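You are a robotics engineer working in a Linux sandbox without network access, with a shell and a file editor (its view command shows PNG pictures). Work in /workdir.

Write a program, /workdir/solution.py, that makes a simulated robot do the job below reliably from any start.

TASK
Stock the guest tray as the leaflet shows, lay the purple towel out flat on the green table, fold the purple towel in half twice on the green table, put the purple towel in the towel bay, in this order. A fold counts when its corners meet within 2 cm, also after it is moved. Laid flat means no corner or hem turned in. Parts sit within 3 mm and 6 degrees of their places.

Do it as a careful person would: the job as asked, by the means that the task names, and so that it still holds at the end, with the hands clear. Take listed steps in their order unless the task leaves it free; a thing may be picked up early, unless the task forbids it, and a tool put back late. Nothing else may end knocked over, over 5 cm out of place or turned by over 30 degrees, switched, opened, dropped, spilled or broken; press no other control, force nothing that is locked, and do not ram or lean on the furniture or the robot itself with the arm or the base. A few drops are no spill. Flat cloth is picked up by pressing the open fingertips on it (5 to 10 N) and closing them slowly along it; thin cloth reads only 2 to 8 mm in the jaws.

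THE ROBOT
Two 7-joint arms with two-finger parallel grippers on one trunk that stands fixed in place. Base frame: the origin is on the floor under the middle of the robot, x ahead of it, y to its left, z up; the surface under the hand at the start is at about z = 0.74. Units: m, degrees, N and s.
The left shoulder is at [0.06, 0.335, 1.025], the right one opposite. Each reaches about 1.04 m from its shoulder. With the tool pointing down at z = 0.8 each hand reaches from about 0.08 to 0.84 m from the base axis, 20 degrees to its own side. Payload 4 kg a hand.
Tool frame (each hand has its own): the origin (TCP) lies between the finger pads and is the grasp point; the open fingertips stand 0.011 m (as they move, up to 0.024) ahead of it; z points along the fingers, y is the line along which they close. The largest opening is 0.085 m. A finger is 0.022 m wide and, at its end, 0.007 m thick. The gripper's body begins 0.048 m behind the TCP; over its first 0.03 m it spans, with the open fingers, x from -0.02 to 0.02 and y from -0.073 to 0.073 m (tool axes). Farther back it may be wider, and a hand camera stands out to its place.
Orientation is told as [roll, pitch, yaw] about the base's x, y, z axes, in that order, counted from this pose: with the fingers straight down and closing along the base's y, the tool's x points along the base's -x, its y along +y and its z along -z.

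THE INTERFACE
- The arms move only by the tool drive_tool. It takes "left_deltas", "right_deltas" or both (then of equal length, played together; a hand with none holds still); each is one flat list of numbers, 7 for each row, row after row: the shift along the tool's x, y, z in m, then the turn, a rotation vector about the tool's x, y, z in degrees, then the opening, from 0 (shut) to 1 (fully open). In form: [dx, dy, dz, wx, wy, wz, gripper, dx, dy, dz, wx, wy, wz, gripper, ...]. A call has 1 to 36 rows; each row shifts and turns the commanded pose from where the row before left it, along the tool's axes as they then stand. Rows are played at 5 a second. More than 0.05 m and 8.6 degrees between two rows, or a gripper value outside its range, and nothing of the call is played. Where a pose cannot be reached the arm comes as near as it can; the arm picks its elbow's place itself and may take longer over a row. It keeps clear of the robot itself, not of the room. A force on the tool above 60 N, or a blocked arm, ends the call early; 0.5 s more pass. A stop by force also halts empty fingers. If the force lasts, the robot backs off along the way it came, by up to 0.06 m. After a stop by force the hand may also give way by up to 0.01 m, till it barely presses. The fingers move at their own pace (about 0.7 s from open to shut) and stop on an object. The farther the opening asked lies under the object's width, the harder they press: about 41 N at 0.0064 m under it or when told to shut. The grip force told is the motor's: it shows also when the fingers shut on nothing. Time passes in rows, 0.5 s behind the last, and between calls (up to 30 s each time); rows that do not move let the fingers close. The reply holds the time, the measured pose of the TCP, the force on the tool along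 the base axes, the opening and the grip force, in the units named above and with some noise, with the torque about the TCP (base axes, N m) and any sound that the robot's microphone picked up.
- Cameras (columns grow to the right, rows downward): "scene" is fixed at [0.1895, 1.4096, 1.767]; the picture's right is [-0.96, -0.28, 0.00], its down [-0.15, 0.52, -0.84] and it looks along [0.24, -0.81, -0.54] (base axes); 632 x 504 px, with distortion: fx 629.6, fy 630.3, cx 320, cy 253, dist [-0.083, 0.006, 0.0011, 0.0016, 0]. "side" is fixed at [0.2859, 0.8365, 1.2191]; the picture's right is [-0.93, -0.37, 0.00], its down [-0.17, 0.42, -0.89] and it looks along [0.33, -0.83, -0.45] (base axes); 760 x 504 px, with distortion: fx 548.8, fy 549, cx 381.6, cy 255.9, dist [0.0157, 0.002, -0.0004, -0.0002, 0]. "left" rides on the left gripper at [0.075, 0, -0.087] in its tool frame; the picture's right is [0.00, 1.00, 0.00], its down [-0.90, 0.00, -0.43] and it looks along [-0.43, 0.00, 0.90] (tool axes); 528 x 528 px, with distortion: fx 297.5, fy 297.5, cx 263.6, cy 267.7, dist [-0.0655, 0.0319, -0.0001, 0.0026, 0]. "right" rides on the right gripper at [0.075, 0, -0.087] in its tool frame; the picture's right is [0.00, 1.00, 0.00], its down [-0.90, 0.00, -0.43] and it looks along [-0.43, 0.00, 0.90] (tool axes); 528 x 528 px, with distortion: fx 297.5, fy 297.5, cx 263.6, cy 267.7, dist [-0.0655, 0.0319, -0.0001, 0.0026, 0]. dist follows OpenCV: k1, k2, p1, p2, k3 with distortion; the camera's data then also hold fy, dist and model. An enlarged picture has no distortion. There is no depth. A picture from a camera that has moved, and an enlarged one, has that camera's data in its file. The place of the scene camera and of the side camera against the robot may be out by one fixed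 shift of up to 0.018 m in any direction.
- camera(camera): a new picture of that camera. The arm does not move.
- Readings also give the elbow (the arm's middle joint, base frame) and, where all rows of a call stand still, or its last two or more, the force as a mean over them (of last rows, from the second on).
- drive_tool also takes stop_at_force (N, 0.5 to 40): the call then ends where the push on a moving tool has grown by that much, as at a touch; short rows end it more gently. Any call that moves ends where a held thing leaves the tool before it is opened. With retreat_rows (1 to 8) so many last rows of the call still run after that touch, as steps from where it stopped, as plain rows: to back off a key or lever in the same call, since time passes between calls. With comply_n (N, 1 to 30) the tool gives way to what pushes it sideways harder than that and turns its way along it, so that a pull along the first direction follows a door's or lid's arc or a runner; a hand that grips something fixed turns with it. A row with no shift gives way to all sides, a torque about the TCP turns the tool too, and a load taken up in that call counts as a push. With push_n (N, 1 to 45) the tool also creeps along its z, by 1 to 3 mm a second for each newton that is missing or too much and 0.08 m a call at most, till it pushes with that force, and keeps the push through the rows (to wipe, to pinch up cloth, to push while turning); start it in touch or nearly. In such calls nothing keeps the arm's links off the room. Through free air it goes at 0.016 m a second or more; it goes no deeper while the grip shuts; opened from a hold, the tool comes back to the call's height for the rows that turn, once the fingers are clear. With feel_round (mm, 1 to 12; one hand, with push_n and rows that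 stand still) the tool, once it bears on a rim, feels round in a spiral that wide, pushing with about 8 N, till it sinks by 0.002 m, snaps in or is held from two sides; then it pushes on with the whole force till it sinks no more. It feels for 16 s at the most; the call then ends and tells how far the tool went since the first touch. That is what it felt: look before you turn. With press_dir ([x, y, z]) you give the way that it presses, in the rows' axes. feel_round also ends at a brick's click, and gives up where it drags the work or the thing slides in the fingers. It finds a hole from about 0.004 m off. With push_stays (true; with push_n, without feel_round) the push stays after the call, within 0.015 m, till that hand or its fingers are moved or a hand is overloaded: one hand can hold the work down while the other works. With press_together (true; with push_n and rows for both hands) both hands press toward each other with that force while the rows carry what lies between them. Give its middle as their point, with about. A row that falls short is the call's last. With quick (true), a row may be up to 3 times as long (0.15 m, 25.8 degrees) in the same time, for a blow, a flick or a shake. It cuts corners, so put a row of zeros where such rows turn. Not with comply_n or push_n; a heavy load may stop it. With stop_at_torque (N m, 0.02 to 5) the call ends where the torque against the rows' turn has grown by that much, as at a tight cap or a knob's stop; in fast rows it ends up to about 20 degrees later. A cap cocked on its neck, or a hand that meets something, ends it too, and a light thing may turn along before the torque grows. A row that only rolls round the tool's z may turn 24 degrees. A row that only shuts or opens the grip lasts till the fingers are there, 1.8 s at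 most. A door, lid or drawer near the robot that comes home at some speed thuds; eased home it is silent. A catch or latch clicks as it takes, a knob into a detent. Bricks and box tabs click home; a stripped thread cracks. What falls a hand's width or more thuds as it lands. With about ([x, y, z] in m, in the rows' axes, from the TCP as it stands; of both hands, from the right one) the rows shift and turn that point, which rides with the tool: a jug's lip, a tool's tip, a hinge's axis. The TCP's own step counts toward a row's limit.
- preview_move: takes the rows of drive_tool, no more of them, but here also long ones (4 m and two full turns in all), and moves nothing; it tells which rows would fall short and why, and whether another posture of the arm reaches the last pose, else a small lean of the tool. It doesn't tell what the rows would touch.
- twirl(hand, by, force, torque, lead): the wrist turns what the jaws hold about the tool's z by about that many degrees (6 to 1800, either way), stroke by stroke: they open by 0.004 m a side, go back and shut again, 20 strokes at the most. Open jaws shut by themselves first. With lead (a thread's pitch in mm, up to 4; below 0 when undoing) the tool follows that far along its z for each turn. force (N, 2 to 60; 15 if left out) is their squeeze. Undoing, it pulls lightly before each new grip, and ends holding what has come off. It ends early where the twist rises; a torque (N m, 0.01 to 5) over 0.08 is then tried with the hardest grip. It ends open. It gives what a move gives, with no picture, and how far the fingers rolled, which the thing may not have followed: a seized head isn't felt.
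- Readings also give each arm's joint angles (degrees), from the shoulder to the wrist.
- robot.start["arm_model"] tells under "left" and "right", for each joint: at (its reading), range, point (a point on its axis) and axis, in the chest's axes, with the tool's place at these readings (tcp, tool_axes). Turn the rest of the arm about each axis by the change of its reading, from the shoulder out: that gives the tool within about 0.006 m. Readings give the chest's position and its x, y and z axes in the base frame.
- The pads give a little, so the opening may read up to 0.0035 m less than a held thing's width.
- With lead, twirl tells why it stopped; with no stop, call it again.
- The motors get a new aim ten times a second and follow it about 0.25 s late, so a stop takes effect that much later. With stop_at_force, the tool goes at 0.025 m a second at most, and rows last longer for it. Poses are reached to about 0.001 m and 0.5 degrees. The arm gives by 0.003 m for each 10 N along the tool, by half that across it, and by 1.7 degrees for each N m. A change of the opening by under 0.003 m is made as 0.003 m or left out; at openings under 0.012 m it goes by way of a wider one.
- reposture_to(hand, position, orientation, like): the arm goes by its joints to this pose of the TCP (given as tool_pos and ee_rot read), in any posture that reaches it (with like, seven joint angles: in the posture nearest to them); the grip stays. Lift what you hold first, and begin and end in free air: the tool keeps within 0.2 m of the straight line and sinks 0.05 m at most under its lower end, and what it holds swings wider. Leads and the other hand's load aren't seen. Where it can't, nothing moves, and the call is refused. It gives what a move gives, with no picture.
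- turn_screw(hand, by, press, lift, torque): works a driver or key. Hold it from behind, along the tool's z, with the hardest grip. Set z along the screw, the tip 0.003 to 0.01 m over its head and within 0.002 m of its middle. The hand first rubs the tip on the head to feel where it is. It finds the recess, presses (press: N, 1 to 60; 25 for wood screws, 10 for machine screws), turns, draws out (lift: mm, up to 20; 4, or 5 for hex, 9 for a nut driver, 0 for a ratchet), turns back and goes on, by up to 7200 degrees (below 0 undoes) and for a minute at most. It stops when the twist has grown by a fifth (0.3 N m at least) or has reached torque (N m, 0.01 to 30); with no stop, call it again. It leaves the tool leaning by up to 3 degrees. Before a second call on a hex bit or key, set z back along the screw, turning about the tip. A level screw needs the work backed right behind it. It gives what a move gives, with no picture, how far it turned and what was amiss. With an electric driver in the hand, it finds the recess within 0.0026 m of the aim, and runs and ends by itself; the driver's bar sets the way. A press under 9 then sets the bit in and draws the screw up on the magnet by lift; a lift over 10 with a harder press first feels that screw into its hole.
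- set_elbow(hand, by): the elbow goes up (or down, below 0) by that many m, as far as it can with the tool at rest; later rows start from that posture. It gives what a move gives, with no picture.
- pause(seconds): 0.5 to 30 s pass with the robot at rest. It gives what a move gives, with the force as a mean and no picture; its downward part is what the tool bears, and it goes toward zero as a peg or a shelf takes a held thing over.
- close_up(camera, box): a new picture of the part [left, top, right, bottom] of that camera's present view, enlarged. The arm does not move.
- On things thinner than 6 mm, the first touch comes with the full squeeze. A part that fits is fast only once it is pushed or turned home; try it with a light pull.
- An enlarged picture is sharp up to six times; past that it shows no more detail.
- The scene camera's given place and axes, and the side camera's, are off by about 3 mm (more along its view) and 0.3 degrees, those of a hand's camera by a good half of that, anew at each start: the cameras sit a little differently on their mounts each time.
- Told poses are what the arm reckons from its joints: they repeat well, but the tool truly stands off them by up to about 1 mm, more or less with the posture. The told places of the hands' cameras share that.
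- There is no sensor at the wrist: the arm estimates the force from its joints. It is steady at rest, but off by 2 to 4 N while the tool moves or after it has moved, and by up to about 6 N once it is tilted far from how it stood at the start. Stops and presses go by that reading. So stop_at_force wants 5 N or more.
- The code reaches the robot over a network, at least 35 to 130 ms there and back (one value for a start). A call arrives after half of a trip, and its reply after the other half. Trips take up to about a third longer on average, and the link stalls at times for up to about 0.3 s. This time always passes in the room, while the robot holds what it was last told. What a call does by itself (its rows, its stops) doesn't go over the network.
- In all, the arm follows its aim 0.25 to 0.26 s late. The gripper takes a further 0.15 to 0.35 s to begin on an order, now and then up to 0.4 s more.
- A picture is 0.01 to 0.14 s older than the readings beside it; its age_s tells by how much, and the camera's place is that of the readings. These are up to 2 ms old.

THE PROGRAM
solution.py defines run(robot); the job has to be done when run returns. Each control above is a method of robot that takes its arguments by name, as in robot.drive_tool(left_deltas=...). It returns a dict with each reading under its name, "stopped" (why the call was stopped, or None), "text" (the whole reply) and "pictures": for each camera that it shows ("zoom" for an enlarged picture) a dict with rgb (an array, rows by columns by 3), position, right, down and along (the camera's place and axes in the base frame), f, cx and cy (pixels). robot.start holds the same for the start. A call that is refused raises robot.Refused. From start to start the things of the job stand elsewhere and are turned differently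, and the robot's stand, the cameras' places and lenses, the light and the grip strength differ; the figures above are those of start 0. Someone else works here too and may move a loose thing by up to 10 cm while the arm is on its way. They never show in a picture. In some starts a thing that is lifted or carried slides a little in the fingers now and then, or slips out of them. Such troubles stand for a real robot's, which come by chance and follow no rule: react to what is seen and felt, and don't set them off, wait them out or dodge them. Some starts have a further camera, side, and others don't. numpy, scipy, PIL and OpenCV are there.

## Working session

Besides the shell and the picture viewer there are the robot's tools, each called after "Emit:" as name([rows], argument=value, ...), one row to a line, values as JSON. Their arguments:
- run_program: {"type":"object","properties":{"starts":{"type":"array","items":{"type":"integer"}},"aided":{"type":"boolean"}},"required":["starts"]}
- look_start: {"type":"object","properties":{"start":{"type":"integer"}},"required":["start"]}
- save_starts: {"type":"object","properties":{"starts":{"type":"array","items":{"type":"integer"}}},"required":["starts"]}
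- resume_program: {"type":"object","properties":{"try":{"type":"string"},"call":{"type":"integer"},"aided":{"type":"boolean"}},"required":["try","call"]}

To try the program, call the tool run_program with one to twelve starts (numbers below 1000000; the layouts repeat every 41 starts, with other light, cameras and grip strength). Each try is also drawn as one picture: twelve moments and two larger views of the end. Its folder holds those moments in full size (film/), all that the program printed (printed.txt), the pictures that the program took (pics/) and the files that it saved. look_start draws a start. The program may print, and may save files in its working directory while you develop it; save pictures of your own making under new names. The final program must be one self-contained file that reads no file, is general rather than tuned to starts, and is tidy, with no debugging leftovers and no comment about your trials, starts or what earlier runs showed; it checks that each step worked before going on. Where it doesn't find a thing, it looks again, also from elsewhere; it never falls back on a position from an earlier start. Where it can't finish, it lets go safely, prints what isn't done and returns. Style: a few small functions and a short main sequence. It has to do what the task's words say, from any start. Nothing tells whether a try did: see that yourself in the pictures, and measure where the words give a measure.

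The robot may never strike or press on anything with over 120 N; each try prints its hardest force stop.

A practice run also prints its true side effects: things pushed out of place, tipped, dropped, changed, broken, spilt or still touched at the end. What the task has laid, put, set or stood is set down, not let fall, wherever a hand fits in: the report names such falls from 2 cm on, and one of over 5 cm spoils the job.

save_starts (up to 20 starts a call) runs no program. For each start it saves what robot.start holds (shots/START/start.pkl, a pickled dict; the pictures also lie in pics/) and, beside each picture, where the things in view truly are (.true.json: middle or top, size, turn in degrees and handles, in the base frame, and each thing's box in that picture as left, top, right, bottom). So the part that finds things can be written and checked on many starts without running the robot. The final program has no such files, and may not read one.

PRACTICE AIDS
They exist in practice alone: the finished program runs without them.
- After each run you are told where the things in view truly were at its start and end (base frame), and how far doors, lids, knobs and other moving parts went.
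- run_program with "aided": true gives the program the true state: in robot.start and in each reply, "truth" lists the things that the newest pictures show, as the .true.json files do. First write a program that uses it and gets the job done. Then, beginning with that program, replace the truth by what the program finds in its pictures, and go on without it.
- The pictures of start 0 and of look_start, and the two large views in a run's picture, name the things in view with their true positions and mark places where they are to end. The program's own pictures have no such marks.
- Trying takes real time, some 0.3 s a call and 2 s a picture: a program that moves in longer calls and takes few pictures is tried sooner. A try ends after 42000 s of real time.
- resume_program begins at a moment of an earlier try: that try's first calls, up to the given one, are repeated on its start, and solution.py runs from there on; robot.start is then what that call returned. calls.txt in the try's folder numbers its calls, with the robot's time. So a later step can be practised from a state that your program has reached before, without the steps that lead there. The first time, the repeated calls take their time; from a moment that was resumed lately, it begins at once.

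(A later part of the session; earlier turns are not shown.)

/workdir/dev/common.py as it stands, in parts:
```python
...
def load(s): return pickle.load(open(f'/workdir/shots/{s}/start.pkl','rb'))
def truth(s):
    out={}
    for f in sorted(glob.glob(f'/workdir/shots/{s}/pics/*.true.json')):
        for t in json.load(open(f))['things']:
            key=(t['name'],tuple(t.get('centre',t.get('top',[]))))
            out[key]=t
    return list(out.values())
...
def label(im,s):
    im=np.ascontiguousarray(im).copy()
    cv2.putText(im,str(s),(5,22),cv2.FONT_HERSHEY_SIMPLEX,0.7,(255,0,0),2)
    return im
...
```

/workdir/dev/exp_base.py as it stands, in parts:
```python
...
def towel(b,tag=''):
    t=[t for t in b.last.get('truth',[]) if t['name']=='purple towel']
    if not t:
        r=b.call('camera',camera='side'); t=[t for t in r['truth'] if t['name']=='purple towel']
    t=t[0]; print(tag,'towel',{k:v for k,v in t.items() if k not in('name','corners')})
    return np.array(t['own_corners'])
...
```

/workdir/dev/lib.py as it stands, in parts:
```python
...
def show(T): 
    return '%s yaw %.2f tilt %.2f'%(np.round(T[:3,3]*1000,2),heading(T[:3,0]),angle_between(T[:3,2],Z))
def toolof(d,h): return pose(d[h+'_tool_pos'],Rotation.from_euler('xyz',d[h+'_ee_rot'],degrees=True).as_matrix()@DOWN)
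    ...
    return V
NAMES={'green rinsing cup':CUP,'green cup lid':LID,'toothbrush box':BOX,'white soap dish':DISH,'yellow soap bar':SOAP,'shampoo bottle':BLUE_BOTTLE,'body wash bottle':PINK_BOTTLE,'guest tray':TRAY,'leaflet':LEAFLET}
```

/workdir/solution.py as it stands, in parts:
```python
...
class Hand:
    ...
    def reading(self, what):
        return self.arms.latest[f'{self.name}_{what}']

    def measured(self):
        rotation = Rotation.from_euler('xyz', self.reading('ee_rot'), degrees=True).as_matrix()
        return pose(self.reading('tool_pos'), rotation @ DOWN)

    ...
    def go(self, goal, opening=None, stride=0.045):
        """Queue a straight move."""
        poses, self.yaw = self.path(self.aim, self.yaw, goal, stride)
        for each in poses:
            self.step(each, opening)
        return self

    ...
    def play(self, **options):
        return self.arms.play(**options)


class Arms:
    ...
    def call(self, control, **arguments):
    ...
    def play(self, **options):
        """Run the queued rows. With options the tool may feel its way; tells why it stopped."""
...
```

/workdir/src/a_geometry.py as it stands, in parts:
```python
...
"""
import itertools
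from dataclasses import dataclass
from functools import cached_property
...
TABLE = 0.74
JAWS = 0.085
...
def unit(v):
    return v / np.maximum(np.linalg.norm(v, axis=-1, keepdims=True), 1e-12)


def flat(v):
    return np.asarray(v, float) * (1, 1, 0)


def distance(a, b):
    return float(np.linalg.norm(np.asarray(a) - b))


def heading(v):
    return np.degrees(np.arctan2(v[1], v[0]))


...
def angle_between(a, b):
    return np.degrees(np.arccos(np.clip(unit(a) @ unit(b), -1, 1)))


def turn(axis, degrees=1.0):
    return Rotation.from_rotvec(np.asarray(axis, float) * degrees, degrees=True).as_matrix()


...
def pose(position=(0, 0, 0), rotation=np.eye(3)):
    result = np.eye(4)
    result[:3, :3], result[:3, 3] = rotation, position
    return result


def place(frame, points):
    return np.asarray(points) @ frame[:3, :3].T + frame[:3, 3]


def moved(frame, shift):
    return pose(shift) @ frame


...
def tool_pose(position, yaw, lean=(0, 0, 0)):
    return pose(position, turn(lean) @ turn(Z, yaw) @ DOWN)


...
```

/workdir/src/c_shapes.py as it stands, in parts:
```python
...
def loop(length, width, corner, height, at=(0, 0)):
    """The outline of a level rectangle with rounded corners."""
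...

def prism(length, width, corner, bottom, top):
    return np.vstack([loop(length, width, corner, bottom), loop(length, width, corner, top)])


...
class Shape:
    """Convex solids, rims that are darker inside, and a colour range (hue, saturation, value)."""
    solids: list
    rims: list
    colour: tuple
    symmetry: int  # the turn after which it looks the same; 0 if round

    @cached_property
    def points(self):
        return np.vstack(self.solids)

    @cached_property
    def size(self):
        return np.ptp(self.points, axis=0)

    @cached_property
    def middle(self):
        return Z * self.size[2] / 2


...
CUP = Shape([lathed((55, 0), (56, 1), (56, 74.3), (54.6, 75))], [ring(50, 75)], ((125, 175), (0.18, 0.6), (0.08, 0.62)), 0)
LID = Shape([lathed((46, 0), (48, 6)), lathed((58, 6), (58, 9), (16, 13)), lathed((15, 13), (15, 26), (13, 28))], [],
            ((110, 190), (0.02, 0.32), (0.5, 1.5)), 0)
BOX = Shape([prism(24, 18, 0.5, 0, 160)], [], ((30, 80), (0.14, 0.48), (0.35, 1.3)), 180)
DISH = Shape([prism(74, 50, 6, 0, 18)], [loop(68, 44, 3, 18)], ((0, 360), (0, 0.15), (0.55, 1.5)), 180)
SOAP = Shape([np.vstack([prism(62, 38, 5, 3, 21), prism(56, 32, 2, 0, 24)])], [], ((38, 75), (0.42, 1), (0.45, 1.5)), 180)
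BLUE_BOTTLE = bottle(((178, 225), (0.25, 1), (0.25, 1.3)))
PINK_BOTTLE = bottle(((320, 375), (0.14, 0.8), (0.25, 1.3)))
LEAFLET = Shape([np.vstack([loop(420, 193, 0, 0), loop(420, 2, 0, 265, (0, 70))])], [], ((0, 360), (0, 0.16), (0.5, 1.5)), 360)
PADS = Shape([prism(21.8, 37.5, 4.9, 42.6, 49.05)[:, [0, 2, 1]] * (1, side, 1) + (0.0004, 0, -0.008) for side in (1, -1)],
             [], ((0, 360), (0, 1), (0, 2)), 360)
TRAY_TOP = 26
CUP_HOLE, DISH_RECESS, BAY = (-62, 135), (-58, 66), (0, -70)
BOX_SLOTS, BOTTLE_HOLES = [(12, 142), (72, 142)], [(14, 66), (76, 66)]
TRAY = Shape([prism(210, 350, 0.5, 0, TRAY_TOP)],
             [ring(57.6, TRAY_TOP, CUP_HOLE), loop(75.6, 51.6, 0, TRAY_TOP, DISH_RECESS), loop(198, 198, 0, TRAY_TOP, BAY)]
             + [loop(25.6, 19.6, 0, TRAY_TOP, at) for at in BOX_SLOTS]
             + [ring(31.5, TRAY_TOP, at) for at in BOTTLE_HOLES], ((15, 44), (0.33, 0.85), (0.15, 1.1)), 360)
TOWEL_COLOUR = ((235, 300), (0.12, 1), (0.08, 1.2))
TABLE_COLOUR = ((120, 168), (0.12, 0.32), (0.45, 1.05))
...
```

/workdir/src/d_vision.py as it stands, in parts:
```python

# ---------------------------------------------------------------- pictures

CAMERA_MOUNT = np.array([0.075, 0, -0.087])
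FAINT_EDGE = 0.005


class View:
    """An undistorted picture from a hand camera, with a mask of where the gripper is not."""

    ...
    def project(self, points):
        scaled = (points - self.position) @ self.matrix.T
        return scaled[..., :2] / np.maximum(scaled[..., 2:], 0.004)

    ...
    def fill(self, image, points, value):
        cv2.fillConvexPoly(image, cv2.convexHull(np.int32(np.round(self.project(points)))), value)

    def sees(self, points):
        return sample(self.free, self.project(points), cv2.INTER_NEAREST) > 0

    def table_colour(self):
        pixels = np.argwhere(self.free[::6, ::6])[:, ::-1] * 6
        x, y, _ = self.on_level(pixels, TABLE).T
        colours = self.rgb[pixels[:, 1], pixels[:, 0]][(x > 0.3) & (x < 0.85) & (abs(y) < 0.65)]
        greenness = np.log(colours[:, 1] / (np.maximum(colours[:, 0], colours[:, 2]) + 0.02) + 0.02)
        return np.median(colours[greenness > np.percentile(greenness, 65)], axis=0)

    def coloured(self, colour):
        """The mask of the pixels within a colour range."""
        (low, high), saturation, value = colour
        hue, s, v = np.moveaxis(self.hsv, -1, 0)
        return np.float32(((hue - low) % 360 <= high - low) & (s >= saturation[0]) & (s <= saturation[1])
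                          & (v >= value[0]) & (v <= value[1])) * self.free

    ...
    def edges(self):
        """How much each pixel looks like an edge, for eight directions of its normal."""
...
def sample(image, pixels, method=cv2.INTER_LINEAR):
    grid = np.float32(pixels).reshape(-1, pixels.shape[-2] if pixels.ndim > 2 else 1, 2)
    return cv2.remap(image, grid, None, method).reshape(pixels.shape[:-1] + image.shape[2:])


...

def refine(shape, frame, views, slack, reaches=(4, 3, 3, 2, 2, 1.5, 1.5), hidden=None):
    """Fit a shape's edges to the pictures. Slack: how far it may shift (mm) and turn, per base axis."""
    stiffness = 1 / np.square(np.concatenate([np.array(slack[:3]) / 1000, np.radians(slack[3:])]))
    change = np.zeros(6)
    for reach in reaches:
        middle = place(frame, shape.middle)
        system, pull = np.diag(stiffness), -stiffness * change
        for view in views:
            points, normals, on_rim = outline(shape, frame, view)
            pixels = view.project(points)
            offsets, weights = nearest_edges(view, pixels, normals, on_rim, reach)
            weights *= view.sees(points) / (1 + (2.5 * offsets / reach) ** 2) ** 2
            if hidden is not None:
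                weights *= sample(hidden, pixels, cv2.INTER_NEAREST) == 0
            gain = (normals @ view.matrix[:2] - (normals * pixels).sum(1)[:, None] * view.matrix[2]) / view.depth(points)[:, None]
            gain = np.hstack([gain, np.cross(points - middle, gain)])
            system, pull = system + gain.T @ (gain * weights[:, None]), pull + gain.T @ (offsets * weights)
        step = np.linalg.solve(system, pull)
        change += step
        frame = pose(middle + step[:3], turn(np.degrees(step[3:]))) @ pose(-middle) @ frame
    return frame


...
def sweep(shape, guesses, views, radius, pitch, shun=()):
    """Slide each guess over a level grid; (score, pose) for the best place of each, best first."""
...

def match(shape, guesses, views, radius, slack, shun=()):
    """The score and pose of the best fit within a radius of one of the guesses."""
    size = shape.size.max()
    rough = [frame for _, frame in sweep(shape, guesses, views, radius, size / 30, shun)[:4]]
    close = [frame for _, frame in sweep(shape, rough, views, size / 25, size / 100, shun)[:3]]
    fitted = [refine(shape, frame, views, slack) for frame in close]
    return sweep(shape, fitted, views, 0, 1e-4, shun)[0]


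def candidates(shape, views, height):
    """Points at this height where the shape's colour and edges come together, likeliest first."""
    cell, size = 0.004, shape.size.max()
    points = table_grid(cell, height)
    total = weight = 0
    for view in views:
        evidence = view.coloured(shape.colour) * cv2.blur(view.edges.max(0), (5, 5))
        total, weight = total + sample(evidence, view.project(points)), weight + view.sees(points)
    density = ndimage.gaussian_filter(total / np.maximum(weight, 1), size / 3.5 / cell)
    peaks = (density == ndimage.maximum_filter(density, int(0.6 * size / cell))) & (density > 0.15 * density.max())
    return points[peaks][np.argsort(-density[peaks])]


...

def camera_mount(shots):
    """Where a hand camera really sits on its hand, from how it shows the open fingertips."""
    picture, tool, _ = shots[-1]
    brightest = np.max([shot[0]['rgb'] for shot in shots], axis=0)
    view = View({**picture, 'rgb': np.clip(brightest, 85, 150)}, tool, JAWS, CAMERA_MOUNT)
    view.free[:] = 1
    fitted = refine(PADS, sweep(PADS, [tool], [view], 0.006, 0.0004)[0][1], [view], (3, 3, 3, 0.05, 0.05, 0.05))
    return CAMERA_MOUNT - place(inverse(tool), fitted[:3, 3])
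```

View /workdir/view/a.png

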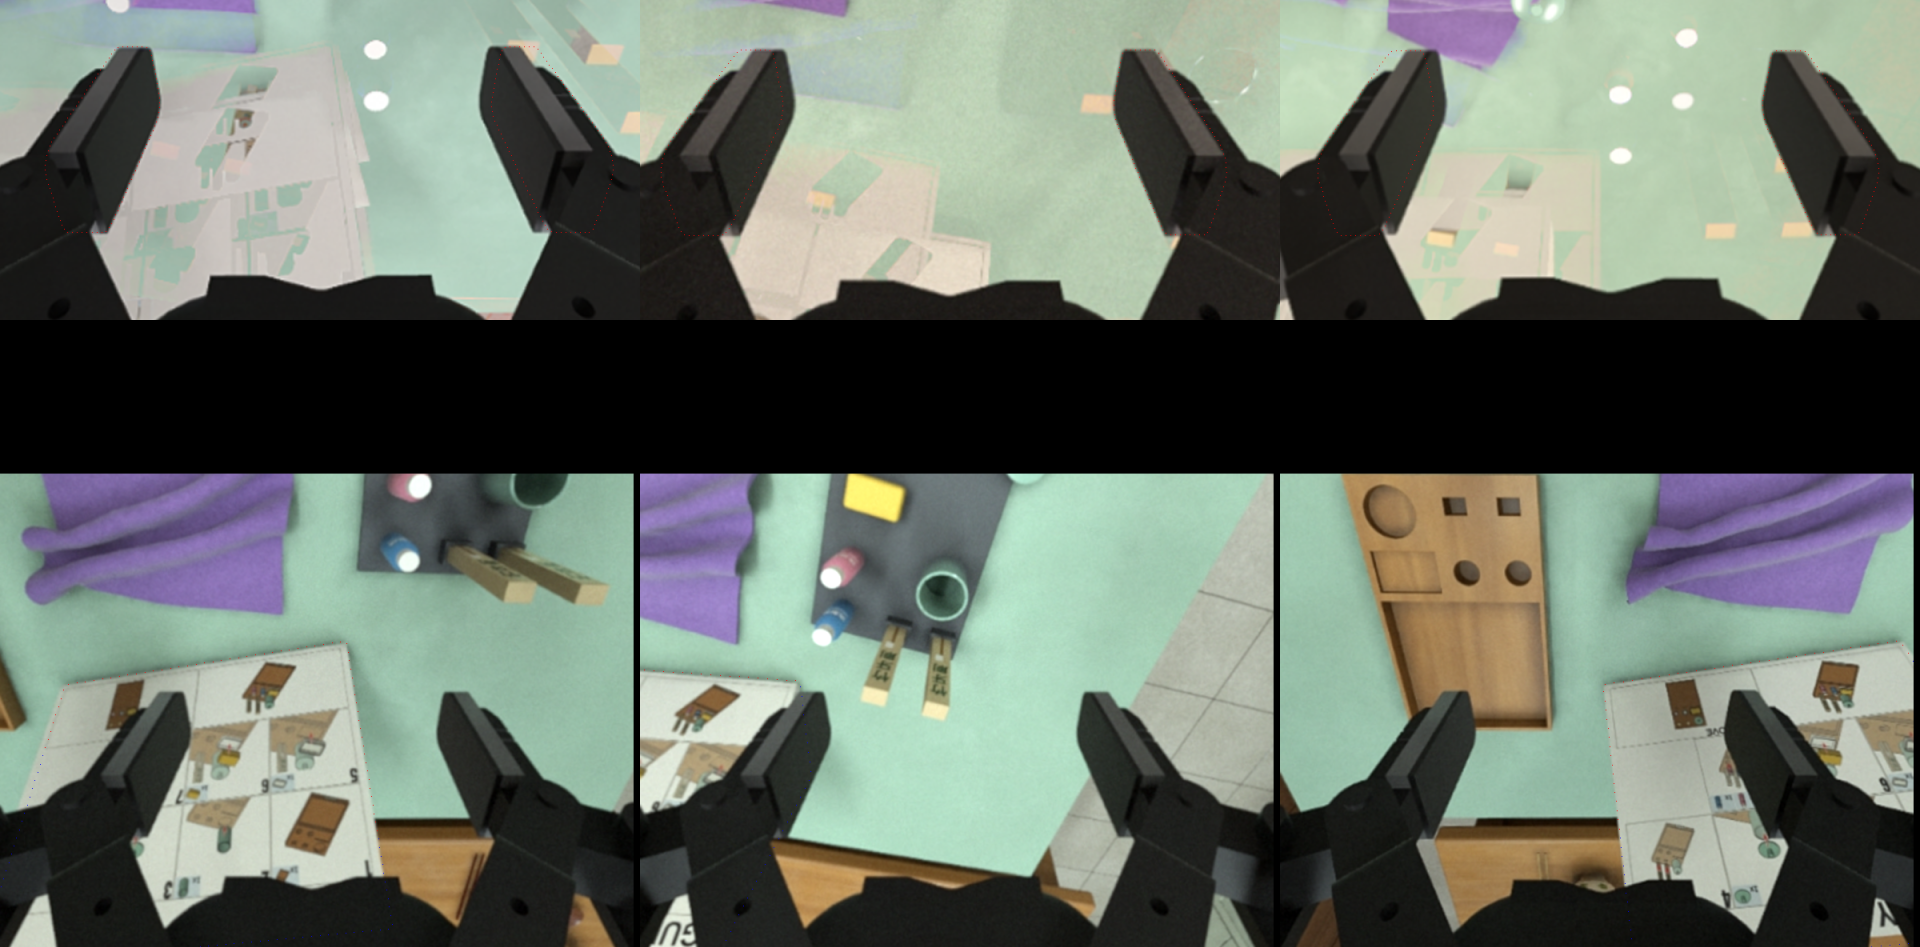

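```bash
cd /workdir
python3 - <<'E'
s=open('src/d_vision.py').read()
s=s.replace('''    fitted = refine(PADS, sweep(PADS, [tool], [view], 0.006, 0.0004)[0][1], [view], (3, 3, 3, 0.05, 0.05, 0.05))
''','''    guesses = [moved(tool, Z * height) for height in np.arange(-0.005, 0.0051, 0.001)]
    fitted = refine(PADS, sweep(PADS, guesses, [view], 0.006, 0.0004)[0][1], [view], (3, 3, 3, 0.05, 0.05, 0.05))
''')
s=s.replace('''def refine(shape, frame, views, slack, reaches=(4, 3, 3, 2, 2, 1.5, 1.5), hidden=None):
    """Fit a shape's edges to the pictures. Slack: how far it may shift (mm) and turn, per base axis."""
    stiffness = 1 / np.square(np.concatenate([np.array(slack[:3]) / 1000, np.radians(slack[3:])]))
    change = np.zeros(6)
    for reach in reaches:
        middle = place(frame, shape.middle)
        system, pull = np.diag(stiffness), -stiffness * change
''','''def refine(shape, frame, views, slack, axes=np.eye(3)):
    """Fit a shape's edges to the pictures. Slack: how far it may shift (mm) and turn on each axis."""
    scaled = np.kron(np.eye(2), axes) / np.concatenate([np.array(slack[:3]) / 1000, np.radians(slack[3:])])
    stiffness, change = scaled @ scaled.T, np.zeros(6)
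    for reach in (4, 3, 3, 2, 2, 1.5, 1.5):
        middle = place(frame, shape.middle)
        system, pull = stiffness, -stiffness @ change
''')
s=s.replace('''            if hidden is not None:
                weights *= sample(hidden, pixels, cv2.INTER_NEAREST) == 0
''','')
s=s.replace('''def match(shape, guesses, views, radius, slack, shun=()):''','''def match(shape, guesses, views, radius, slack, shun=(), axes=np.eye(3)):''').replace("refine(shape, frame, views, slack) for frame in close","refine(shape, frame, views, slack, axes) for frame in close")
s=s.replace('''    def table_colour(self):''','''    def without(self, things):
        """The same view with the outlines of these things masked out."""
        view = copy.copy(self)
        view.free = self.free.copy()
        for thing in things:
            for solid in thing.shape.solids:
                grown = solid + 0.002 * unit(solid - solid.mean(0))
                self.fill(view.free, place(thing.frame, grown), 0)
        view.edges = self.edges * view.free
        return view

    def table_colour(self):''')
a=s.index('def candidates('); b=s.index('def camera_mount(')
s=s[:a]+'''def overhead(views, images, points):
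    """The mean of some picture-sized images at these points, over the views that show them."""
    total = sum(sample(image, view.project(points)) for view, image in zip(views, images))
    return total / np.maximum(sum(view.sees(points) * 1.0 for view in views), 1)


def candidates(shape, views, height, zone):
    """Points at this height where the shape's colour and edges come together, likeliest first."""
    points, cells = flat(GRID) + Z * height, shape.size.max() / CELL
    evidence = [view.coloured(shape.colour) * cv2.blur(view.edges.max(0), (5, 5)) for view in views]
    density = ndimage.gaussian_filter(overhead(views, evidence, points) * zone, cells / 3.5)
    peaks = (density == ndimage.maximum_filter(density, int(0.6 * cells))) & (density > 0.08 * density.max())
    return points[peaks][np.argsort(-density[peaks])]


def resting(shape, rotation, point, floor):
    """The pose in which the shape, so turned, lies on a floor with its middle over a point."""
    frame = pose(flat(point), rotation) @ pose(-shape.middle)
    return moved(frame, Z * (floor - place(frame, shape.points)[:, 2].min()))


def best_of(matches):
    """The first match that is beyond doubt, or else the best one."""
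    best = 0, None
    for score, frame in matches:
        best = (score, frame) if score > best[0] else best
        if score > SURE:
            break
    return best


def search(shape, views, zone, tip, floor, slack, tries, shun=()):
    """Matches for a shape that rests on a floor within a zone, tipped by a given rotation."""
    size = shape.size.max()
    upright = abs(tip[2, 2]) > 0.99
    yaws = np.arange(0, (shape.symmetry or 1) if upright else 360, 7.5 if size > 0.2 or not upright else 15)
    height = place(resting(shape, tip, Z, floor), shape.middle)[2]
    for point in candidates(shape, views, height, zone)[:tries]:
        near = [view for view in views if view.sees(point + flat(shape.points)).any()]
        guesses = [resting(shape, turn(Z, yaw) @ tip, point, floor) for yaw in yaws]
        yield match(shape, guesses, near, 0.45 * size, slack, shun) if near else (0, None)


'''+s[b:]
s=s.replace("FAINT_EDGE = 0.005\n","""FAINT_EDGE = 0.005
SURE, LIKELY = 0.6, 0.42  # match scores
CELL = 0.004
GRID = np.array([[(x, y, TABLE) for y in np.arange(-0.92, 0.8, CELL)] for x in np.arange(0.16, 1.08, CELL)])
""")
open('src/d_vision.py','w').write(s)
s=open('src/a_geometry.py').read()
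s=s.replace("import itertools\n","import copy\nimport itertools\n"); open('src/a_geometry.py','w').write(s)
s=open('src/c_shapes.py').read()
s=s.replace("((30, 80), (0.14, 0.48), (0.35, 1.3))","((37, 80), (0.14, 0.48), (0.35, 1.3))")
s=s.replace('''    symmetry: int  # the turn after which it looks the same; 0 if round
''','''    symmetry: int  # the turn after which it looks the same; 0 if round
    blocks: list = None  # what the hand must avoid, if not the solids
''')
s=s.replace("((15, 44), (0.33, 0.85), (0.15, 1.1)), 360)","""((15, 44), (0.33, 0.85), (0.15, 1.1)), 360,
             [prism(210, 350, 0, 0, 5)] + [prism(*size, 0, 0, TRAY_TOP, at) for size, at in [
                 ((210, 146), (0, 102)), ((210, 6), (0, -172)), ((6, 350), (102, 0)), ((6, 350), (-102, 0))]])
BOARD = Shape([prism(200, 300, 0, 0, 7)], [], ((0, 360), (0, 0.3), (0.14, 0.52)), 180)""")
s=s.replace('''def prism(length, width, corner, bottom, top):
    return np.vstack([loop(length, width, corner, bottom), loop(length, width, corner, top)])''','''def prism(length, width, corner, bottom, top, at=(0, 0)):
    return np.vstack([loop(length, width, corner, bottom, at), loop(length, width, corner, top, at)])''')
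s=s.replace("[], ((0, 360), (0, 0.16), (0.5, 1.5)), 360)","""[], ((0, 360), (0, 0.16), (0.5, 1.5)), 360,
                [prism(420, 193 - 0.63 * low, 0, low, low + 26.5, (0, 0.315 * low)) for low in np.arange(10) * 26.5])""")
open('src/c_shapes.py','w').write(s)
E
cat > src/e_scene.py <<'E'

# ---------------------------------------------------------------- the scene

@dataclass(eq=False)
class Thing:
    name: str
    shape: Shape
    frame: np.ndarray = None  # where it was last seen
    lost: bool = True

    @property
    def middle(self):
        return place(self.frame, self.shape.middle)


@dataclass(eq=False)
class Part(Thing):
    seat: tuple = None  # where it belongs, in the tray's frame (mm)
    rim: float = TRAY_TOP  # the height at which it enters its seat (mm)
    pinch: float = 0  # how high above its foot the fingertips end (mm)
    width: float = None  # what the jaws close on, if it is round (mm)
    seated: bool = False


def parts_in_order():
    """The leaflet's steps."""
    return [Part('cup', CUP, seat=(*CUP_HOLE, 14), pinch=52, width=56),
            Part('lid', LID, seat=(*CUP_HOLE, 83), rim=89, pinch=15.5, width=15),
            *[Part('toothbrush box', BOX, seat=(*slot, 5), pinch=122) for slot in BOX_SLOTS],
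            Part('soap dish', DISH, seat=(*DISH_RECESS, 21), pinch=9),
            Part('soap', SOAP, seat=(*DISH_RECESS, 24), rim=39, pinch=16),
            Part('shampoo', BLUE_BOTTLE, seat=(*BOTTLE_HOLES[0], 5), pinch=50, width=30),
            Part('body wash', PINK_BOTTLE, seat=(*BOTTLE_HOLES[1], 5), pinch=50, width=30)]


LOOKOUTS = [((0.44, 0.17), (0.44, -0.2)), ((0.43, 0.4), (0.5, -0.52)), ((0.6, 0.3), (0.62, -0.36)), ((0.34, 0.24), (0.36, -0.3))]
LEVEL = (20, 20, 1, 0.2, 0.2, 5)
LOOSE = (10, 10, 4, 8, 8, 15)
TIPPED = [turn(Y, 90), turn(X, 90), turn(X, 180)]


class Scene:
    """What the hand cameras have shown of the table and the things on it."""

    def __init__(self, arms):
        self.arms = arms
        self.tray, self.board, self.leaflet = Thing('tray', TRAY), Thing('board', BOARD), Thing('leaflet', LEAFLET)
        self.parts = parts_in_order()
        self.holders = []
        self.mounts, self.balances = {}, {}
        self.table = self.bare = self.towel = None

    def shoot(self, hand):
        picture = self.arms.call('camera', camera=hand.name)['pictures'][hand.name]
        return picture, hand.measured(), min(hand.reading('width'), JAWS)

    def look(self, hand):
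        return View(*self.shoot(hand), self.mounts[hand], self.balances[hand])

    def lookout(self, hand, spot, height=1.1):
        """A pose from which the hand's camera looks out over the table."""
        point = np.array([*spot, height])
        return tool_pose(point, heading(point - hand.shoulder) + 30 * hand.side)

    def settle_in(self):
        """Take a known posture, calibrate both cameras and find everything."""
        shots = {hand: [] for hand in self.arms.hands}
        for hand, spot in zip(self.arms.hands, LOOKOUTS[0]):
            hand.reposture(self.lookout(hand, spot))
        for spots in LOOKOUTS[:3] + LOOKOUTS[1:2]:
            for hand, spot in zip(self.arms.hands, spots):
                hand.go(self.lookout(hand, spot), JAWS)
            self.arms.play()
            for hand in self.arms.hands:
                shots[hand] += [self.shoot(hand)][:3 - len(shots[hand])]
        self.survey_from(shots)

    def survey_from(self, shots):
        for hand, taken in shots.items():
            self.mounts[hand] = camera_mount(taken)
            table = np.median([View(*shot, self.mounts[hand]).table_colour() for shot in taken], axis=0)
            self.balances[hand] = np.array([0.6, 0.75, 0.66]) / table
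        self.survey([View(*shot, self.mounts[hand], self.balances[hand]) for hand in shots for shot in shots[hand]])
        boxes = [part for part in self.parts if part.shape is BOX and not part.lost]
        self.holders = [Thing('holder', HOLDER, box.frame) for box in boxes]

    def survey(self, views):
        self.map_table(views)
        for thing in (self.tray, self.board):
            self.update(thing, views)
        if self.leaflet.lost:
            self.find_leaflet(views)
        for part in self.parts:
            self.update(part, views)

    def map_table(self, views):
        """Renew, where these views show it, the maps of the table top, its bare parts and the towel."""
        seen = np.any([view.sees(GRID) for view in views], axis=0)
        green = overhead(views, [view.coloured(TABLE_COLOUR) for view in views], GRID) > 0.3
        purple = overhead(views, [view.coloured(TOWEL_COLOUR) for view in views], GRID + 0.01 * Z) > 0.4
        if self.table is None:
            self.table = np.zeros(seen.shape, np.uint8)
            cv2.fillConvexPoly(self.table, cv2.convexHull(cv2.findNonZero(np.uint8(largest(green)))), 1)
            self.bare = self.towel = np.zeros_like(seen)
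        self.bare = np.where(seen, green, self.bare) & (self.table > 0)
        self.towel = largest(np.where(seen, purple, self.towel) & (self.table > 0))

    def find_leaflet(self, views):
        zone = self.table * (GRID[..., 0] > 0.6)
        for point in candidates(LEAFLET, views, TABLE + 0.03, zone)[:1]:
            guesses = [resting(LEAFLET, turn(Z, yaw), point + 0.04 * X, TABLE) for yaw in np.arange(-130, -49, 5)]
            self.leaflet.frame, self.leaflet.lost = match(LEAFLET, guesses, views, 0.22, LEVEL)[1], False

    def others(self, part):
        """The middles of the parts that this one must not be taken for."""
        return [other.middle for other in self.parts
                if other is not part and not other.lost and {other.shape.size[0], part.shape.size[0]} != STACKED]

    def sightings(self, thing, views):
        """Matches for a thing: first where it was, then anywhere on the table in any attitude."""
        shape = thing.shape
        if not isinstance(thing, Part):
            if thing.frame is not None:
                yield match(shape, [thing.frame], views, 0.01, LEVEL)
            yield from search(shape, views, self.table, np.eye(3), TABLE, LEVEL, 3)
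            return
        shun, zone = self.others(thing), ndimage.binary_dilation(self.table, iterations=6)
        if thing.frame is not None:
            yield match(shape, [thing.frame], views, 0.012, LOOSE, shun)
        yield from search(shape, views, zone, np.eye(3), TABLE + 0.005, LOOSE, 14 if shape is LID else 6, shun)
        for tip in TIPPED:
            yield from search(shape, views, zone, tip, TABLE + 0.005, LOOSE, 3, shun)

    def update(self, thing, views):
        """Find a thing in these views. One that is out of their sight stays as it was known."""
        if thing.frame is not None and not thing.lost:
            points = place(thing.frame, thing.shape.points)
            if max(view.sees(points).mean() for view in views) < 0.7:
                return
        score, frame = best_of(self.sightings(thing, views))
        thing.lost = score < LIKELY
        thing.frame = thing.frame if thing.lost else frame
        return score


def largest(mask):
    labels, count = ndimage.label(ndimage.binary_opening(mask))
    return labels == 1 + np.argmax(np.bincount(labels.ravel(), minlength=2)[1:])


STACKED = {DISH.size[0], SOAP.size[0]}
HOLDER = Shape([prism(36, 30, 0, 0, 20)], [], None, 180)
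E
cat > dev/t7.py <<'E'
from lib import *
def offline(s,run='013'):
    P=pickle.load(open(f'runs/{run}_start{s}/survey.pkl','rb')); d=load(s)
    shots={h:[(d['pictures'][h],toolof(d,h),JAWS)]+[(p,p['tool'],p['width']) for p in P if p['hand']==h] for h in('left','right')}
    sc=Scene(None); up=sc.update; log=[]
    def u(t,v):
        t0=time.time(); r=up(t,v); log.append((t,r,time.time()-t0)); sc.views=v
    sc.update=u; sc.survey_from(shots); return sc,log
if __name__=='__main__':
  for s in map(int,sys.argv[1:]):
    t0=time.time(); sc,log=offline(s); tr=truth(s)
    print('==',s,[((m-CAMERA_MOUNT)*1e3).round(1) for m in sc.mounts.values()],'%.1fs'%(time.time()-t0),'leaflet',sc.leaflet.frame is not None and show(sc.leaflet.frame),[(t['centre'],t['yaw']) for t in tr if t['name']=='leaflet'])
    out=[]
    for t,score,dt in log:
        ts=[x for x in tr if NAMES.get(x['name'],BOARD if 'board' in x['name'] else 0) is t.shape]
        if t.frame is None or not ts: out.append(f'{t.name} {score:.2f} ?'); continue
        x=min(ts,key=lambda x:distance(t.middle,x['centre'])); e=np.linalg.norm((t.middle-x['centre'])[:2 if t.shape is BOARD else 3])*1e3
        out.append('%s %.2f %.0fmm%s %.0fs'%(t.name[:7],score,e,' T%.0f/%d'%(angle_between(t.frame[:3,2],Z),x['tilt']) if x['tilt'] else '',dt))
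    print('  ',' | '.join(out))
E
python3 dev/t7.py 1 3 11 13 15 > /tmp/a.txt & python3 dev/t7.py 24 26 30 36 39; wait; cat /tmp/a.txt
```

```text
== 24 [array([ 2.6, -1.7, -4.3]), array([2.1, 0.9, 1.1])] 6.9s leaflet [ 975.91 -227.61  739.98] yaw -94.62 tilt 0.00 []
   tray 0.83 1mm 2s | board 0.69 2mm 1s | cup 0.78 1mm 0s | lid 0.80 2mm 0s | toothbr 0.71 2mm 0s | toothbr 0.63 13mm 0s | soap di 0.74 3mm T4/7 0s | soap 0.93 1mm 0s | shampoo 0.70 2mm 0s | body wa 0.83 1mm 0s
== 26 [array([0.4, 0.7, 0.3]), array([ 3.5,  0.8, -1.8])] 6.7s leaflet [814.53 -63.8  740.65] yaw -85.44 tilt 0.04 []
   tray 0.87 1mm 2s | board 0.65 1mm 1s | cup 0.78 1mm 0s | lid 0.82 3mm 0s | toothbr 0.80 2mm 1s | toothbr 0.80 2mm 1s | soap di 0.81 3mm 1s | soap 0.89 0mm T9/10 0s | shampoo 0.75 1mm 0s | body wa 0.65 1mm 0s
== 30 [array([ 1.5,  1.2, -3.7]), array([-2.3,  0.6,  0.4])] 6.8s leaflet [745.01 -60.6  740.12] yaw -120.12 tilt 0.02 []
   tray 0.82 3mm 2s | board 0.68 3mm 1s | cup 0.77 3mm 0s | lid 0.80 4mm 0s | toothbr 0.76 3mm 0s | toothbr 0.67 4mm 0s | soap di 0.83 3mm 0s | soap 0.93 2mm 0s | shampoo 0.75 2mm 0s | body wa 0.86 3mm T91/90 1s
== 36 [array([-0.7, -1.2,  0.3]), array([-0. , -0.8, -0. ])] 6.5s leaflet [726.9  -23.04 739.92] yaw -60.88 tilt 0.00 []
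   tray 0.82 1mm 2s | board 0.75 2mm 1s | cup 0.72 3mm 0s | lid 0.76 1mm T10/12 1s | toothbr 0.82 8mm 0s | toothbr 0.83 7mm 0s | soap di 0.78 2mm 1s | soap 0.93 2mm 0s | shampoo 0.75 2mm 0s | body wa 0.82 2mm 0s
== 39 [array([ 1.1,  1. , -0.2]), array([ 0.2, -0.9,  0.7])] 7.2s leaflet [791.87  40.32 740.23] yaw -80.55 tilt 0.02 [([0.797, 0.042, 0.873], -80.0)]
   tray 0.86 1mm 2s | board 0.69 1mm 1s | cup 0.76 2mm 0s | lid 0.66 1mm T4/17 0s | toothbr 0.80 1mm 1s | toothbr 0.75 1mm 1s | soap di 0.81 1mm 0s | soap 0.91 1mm 0s | shampoo 0.73 1mm 0s | body wa 0.70 2mm 0s
== 1 [array([-0.8,  0.7,  1.9]), array([ 0. , -0.1, -0.8])] 7.3s leaflet [863.98 -61.65 739.95] yaw -105.88 tilt 0.02 []
   tray 0.82 1mm 2s | board 0.77 1mm 1s | cup 0.77 3mm T5/9 0s | lid 0.82 3mm 0s | toothbr 0.77 2mm 1s | toothbr 0.77 2mm 1s | soap di 0.87 1mm 0s | soap 0.94 1mm 0s | shampoo 0.77 1mm 0s | body wa 0.77 1mm 0s
== 3 [array([-0.8, -0. ,  1.8]), array([ 1. ,  0.9, -2.4])] 11.0s leaflet [ 834.69 -137.06  740.16] yaw -89.75 tilt 0.01 [([0.837, -0.137, 0.873], -91.0)]
   tray 0.79 2mm 2s | board 0.70 2mm 1s | cup 0.76 2mm 0s | lid 0.70 3mm T12/12 0s | toothbr 0.82 2mm 1s | toothbr 0.78 2mm 1s | soap di 0.67 17mm T95/7 5s | soap 0.94 2mm 0s | shampoo 0.77 1mm 0s | body wa 0.71 1mm 0s
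== 11 [array([ 2.7, -0.2, -2.3]), array([ 0.6,  0.2, -1.8])] 7.5s leaflet [840.96 -29.82 740.38] yaw -96.55 tilt 0.05 [([0.841, -0.031, 0.873], -98.0)]
   tray 0.87 2mm 2s | board 0.69 2mm 1s | cup 0.77 2mm 0s | lid 0.81 3mm 0s | toothbr 0.78 2mm 1s | toothbr 0.74 3mm 0s | soap di 0.80 2mm 1s | soap 0.94 2mm 0s | shampoo 0.81 2mm T89/90 1s | body wa 0.76 2mm 0s
== 13 [array([ 1.2, -0.2, -3.6]), array([ 1.3,  0.2, -1.3])] 7.3s leaflet [786.75  25.6  740.06] yaw -95.52 tilt 0.00 [([0.867, 0.029, 0.873], -77.0)]
   tray 0.80 2mm 2s | board 0.73 0mm 1s | cup 0.67 6mm T1/11 0s | lid 0.80 1mm 1s | toothbr 0.79 0mm 1s | toothbr 0.72 2mm 1s | soap di 0.85 3mm 0s | soap 0.93 1mm 0s | shampoo 0.83 2mm 0s | body wa 0.82 0mm 0s
== 15 [array([1.9, 2.1, 0.3]), array([-0.3,  2.3, -0.5])] 6.1s leaflet [805.38  18.51 740.  ] yaw -96.32 tilt 0.00 []
   tray 0.74 3mm 1s | board 0.64 ? | cup 0.80 2mm 0s | lid 0.81 2mm 1s | toothbr 0.82 6mm 0s | toothbr 0.81 6mm 0s | soap di 0.79 1mm T5/7 0s | soap 0.93 1mm 0s | shampoo 0.78 1mm 0s | body wa 0.83 1mm 0s
```

```bash
cd /workdir; python3 - <<'E'
s=open('src/d_vision.py').read()
a=s.index('def match('); b=s.index('def overhead(')
s=s[:a]+'''def rocked(shape, frame, turns):
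    """The pose turned about the shape's middle by each of these rotation vectors."""
    middle = place(frame, shape.middle)
    return [pose(middle, turn(by)) @ pose(-middle) @ frame for by in turns]


def match(shape, guesses, views, radius, slack, shun=(), axes=np.eye(3)):
    """The score and pose of the best fit within a radius of one of the guesses."""
    size = shape.size.max()
    rough = [frame for _, frame in sweep(shape, guesses, views, radius, size / 30, shun)[:4]]
    if min(slack[3:5]) > 5:
        rough += rocked(shape, rough[0], [turn(Z, yaw) @ X * tilt for tilt in (8, 16) for yaw in range(0, 360, 45)])
    close = [frame for _, frame in sweep(shape, rough, views, size / 16, size / 70, shun)[:4]]
    fitted = [refine(shape, frame, views, slack, axes) for frame in close]
    return sweep(shape, fitted, views, 0, 1e-4, shun)[0]


'''+s[b:]
open('src/d_vision.py','w').write(s)
s=open('src/e_scene.py').read()
a=s.index('    def find_leaflet('); b=s.index('    def others(')
s=s[:a]+'''    def find_leaflet(self, views):
        """Its foot is the longest edge of a large white patch that faces the robot."""
        white = overhead(views, [view.coloured(LEAFLET.colour) for view in views], GRID) > 0.5
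        patch = largest(ndimage.binary_closing(white & (self.table > 0) & (GRID[..., 0] > 0.55), iterations=2))
        if patch.sum() * CELL ** 2 > 0.01:
            corners = polygon(patch)
            sides = [(a, b) for a, b in zip(corners, np.roll(corners, -1, axis=0)) if abs(heading(b - a) + 90) < 40]
            for a, b in sorted(sides, key=lambda side: distance(*side))[-1:]:
                guess = pose((a + b) / 2, turn(Z, heading(b - a))) @ pose(Y * LEAFLET.size[1] / 2)
                self.leaflet.frame, self.leaflet.lost = match(LEAFLET, [guess], views, 0.04, LEVEL)[1], False

'''+s[b:]
s=s.replace('''STACKED =''','''def polygon(mask, tolerance=0.008):
    """The corners of the convex outline of a patch of the table's grid, counterclockwise."""
    hull = cv2.convexHull(np.float32(GRID[mask][:, :2]))
    return np.insert(np.float64(cv2.approxPolyDP(hull, tolerance, True)[:, 0]), 2, TABLE, axis=1)


STACKED =''')
s=s.replace("""            yield from search(shape, views, zone, tip, TABLE + 0.005, LOOSE, 3, shun)
""","""            yield from ((0.9 * score, frame) for score, frame in search(shape, views, zone, tip, TABLE + 0.005, LOOSE, 3, shun))
""")
open('src/e_scene.py','w').write(s)
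E
python3 dev/t7.py 1 3 11 13 15 > /tmp/a.txt & python3 dev/t7.py 24 26 30 36 39; wait; cat /tmp/a.txt
```

```text
== 24 [array([ 2.6, -1.7, -4.3]), array([2.1, 0.9, 1.1])] 6.4s leaflet [982.54 -19.23 740.25] yaw -90.54 tilt 0.01 []
   tray 0.83 1mm 2s | board 0.69 2mm 1s | cup 0.78 1mm 0s | lid 0.81 2mm 1s | toothbr 0.74 2mm 0s | toothbr 0.66 11mm 0s | soap di 0.82 1mm T12/7 0s | soap 0.93 1mm 0s | shampoo 0.70 2mm 0s | body wa 0.84 1mm 0s
== 26 [array([0.4, 0.7, 0.3]), array([ 3.5,  0.8, -1.8])] 6.5s leaflet [814.14 -63.85 740.32] yaw -85.17 tilt 0.01 []
   tray 0.87 1mm 2s | board 0.65 1mm 1s | cup 0.79 4mm 0s | lid 0.83 2mm 0s | toothbr 0.80 2mm 1s | toothbr 0.80 2mm 1s | soap di 0.81 3mm 1s | soap 0.89 0mm T9/10 0s | shampoo 0.76 1mm 0s | body wa 0.65 1mm 0s
== 30 [array([ 1.5,  1.2, -3.7]), array([-2.3,  0.6,  0.4])] 7.1s leaflet [952.23 -60.55 739.81] yaw -103.68 tilt 0.01 []
   tray 0.82 3mm 2s | board 0.68 3mm 1s | cup 0.78 3mm 0s | lid 0.80 4mm 1s | toothbr 0.76 3mm 0s | toothbr 0.71 8mm 0s | soap di 0.83 3mm 0s | soap 0.93 2mm 0s | shampoo 0.75 2mm 0s | body wa 0.77 3mm T91/90 1s
== 36 [array([-0.7, -1.2,  0.3]), array([-0. , -0.8, -0. ])] 6.1s leaflet [893.43 -54.81 740.13] yaw -94.32 tilt 0.01 []
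   tray 0.82 1mm 2s | board 0.75 1mm 1s | cup 0.72 3mm 0s | lid 0.77 1mm T11/12 1s | toothbr 0.80 5mm 0s | toothbr 0.83 8mm 0s | soap di 0.80 2mm 1s | soap 0.93 2mm 0s | shampoo 0.75 2mm 0s | body wa 0.82 2mm 0s
== 39 [array([ 1.1,  1. , -0.2]), array([ 0.2, -0.9,  0.7])] 6.4s leaflet [796.36  41.43 740.11] yaw -79.33 tilt 0.01 [([0.797, 0.042, 0.873], -80.0)]
   tray 0.86 1mm 2s | board 0.69 1mm 1s | cup 0.79 5mm 0s | lid 0.76 2mm T17/17 0s | toothbr 0.80 1mm 1s | toothbr 0.72 2mm 1s | soap di 0.87 2mm 0s | soap 0.91 1mm 0s | shampoo 0.75 1mm 0s | body wa 0.70 2mm 0s
== 1 [array([-0.8,  0.7,  1.9]), array([ 0. , -0.1, -0.8])] 6.9s leaflet [866.57 -62.55 740.35] yaw -107.02 tilt 0.01 []
   tray 0.82 1mm 2s | board 0.77 1mm 1s | cup 0.79 1mm T9/9 0s | lid 0.83 3mm 1s | toothbr 0.77 2mm 1s | toothbr 0.77 3mm 1s | soap di 0.87 1mm 1s | soap 0.94 1mm 0s | shampoo 0.78 2mm 0s | body wa 0.78 1mm 0s
== 3 [array([-0.8, -0. ,  1.8]), array([ 1. ,  0.9, -2.4])] 6.6s leaflet [ 839.32 -132.08  740.1 ] yaw -91.13 tilt 0.01 [([0.837, -0.137, 0.873], -91.0)]
   tray 0.85 1mm 2s | board 0.70 2mm 1s | cup 0.77 4mm 0s | lid 0.70 3mm T13/12 0s | toothbr 0.83 2mm 1s | toothbr 0.78 2mm 1s | soap di 0.63 5mm T6/7 1s | soap 0.94 2mm 0s | shampoo 0.77 1mm 0s | body wa 0.71 1mm 0s
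== 11 [array([ 2.7, -0.2, -2.3]), array([ 0.6,  0.2, -1.8])] 6.9s leaflet [835.89 -30.12 740.63] yaw -97.73 tilt 0.05 [([0.841, -0.031, 0.873], -98.0)]
   tray 0.87 2mm 2s | board 0.69 2mm 1s | cup 0.77 2mm 0s | lid 0.81 3mm 0s | toothbr 0.78 2mm 1s | toothbr 0.75 2mm 1s | soap di 0.81 2mm 1s | soap 0.93 2mm 0s | shampoo 0.73 2mm T89/90 1s | body wa 0.76 2mm 0s
== 13 [array([ 1.2, -0.2, -3.6]), array([ 1.3,  0.2, -1.3])] 6.9s leaflet [869.87  29.03 740.08] yaw -77.26 tilt 0.04 [([0.867, 0.029, 0.873], -77.0)]
   tray 0.80 2mm 2s | board 0.73 0mm 1s | cup 0.71 1mm T10/11 0s | lid 0.81 1mm 1s | toothbr 0.79 1mm 1s | toothbr 0.72 2mm 1s | soap di 0.85 3mm 0s | soap 0.93 1mm 0s | shampoo 0.83 2mm 0s | body wa 0.86 0mm 0s
== 15 [array([1.9, 2.1, 0.3]), array([-0.3,  2.3, -0.5])] 5.9s leaflet [934.91 -34.95 740.27] yaw -75.05 tilt 0.01 []
   tray 0.74 3mm 1s | board 0.64 ? | cup 0.80 2mm 0s | lid 0.81 2mm 1s | toothbr 0.82 6mm 0s | toothbr 0.80 6mm 0s | soap di 0.80 1mm T7/7 1s | soap 0.93 1mm 0s | shampoo 0.78 1mm 0s | body wa 0.83 1mm 0s
```

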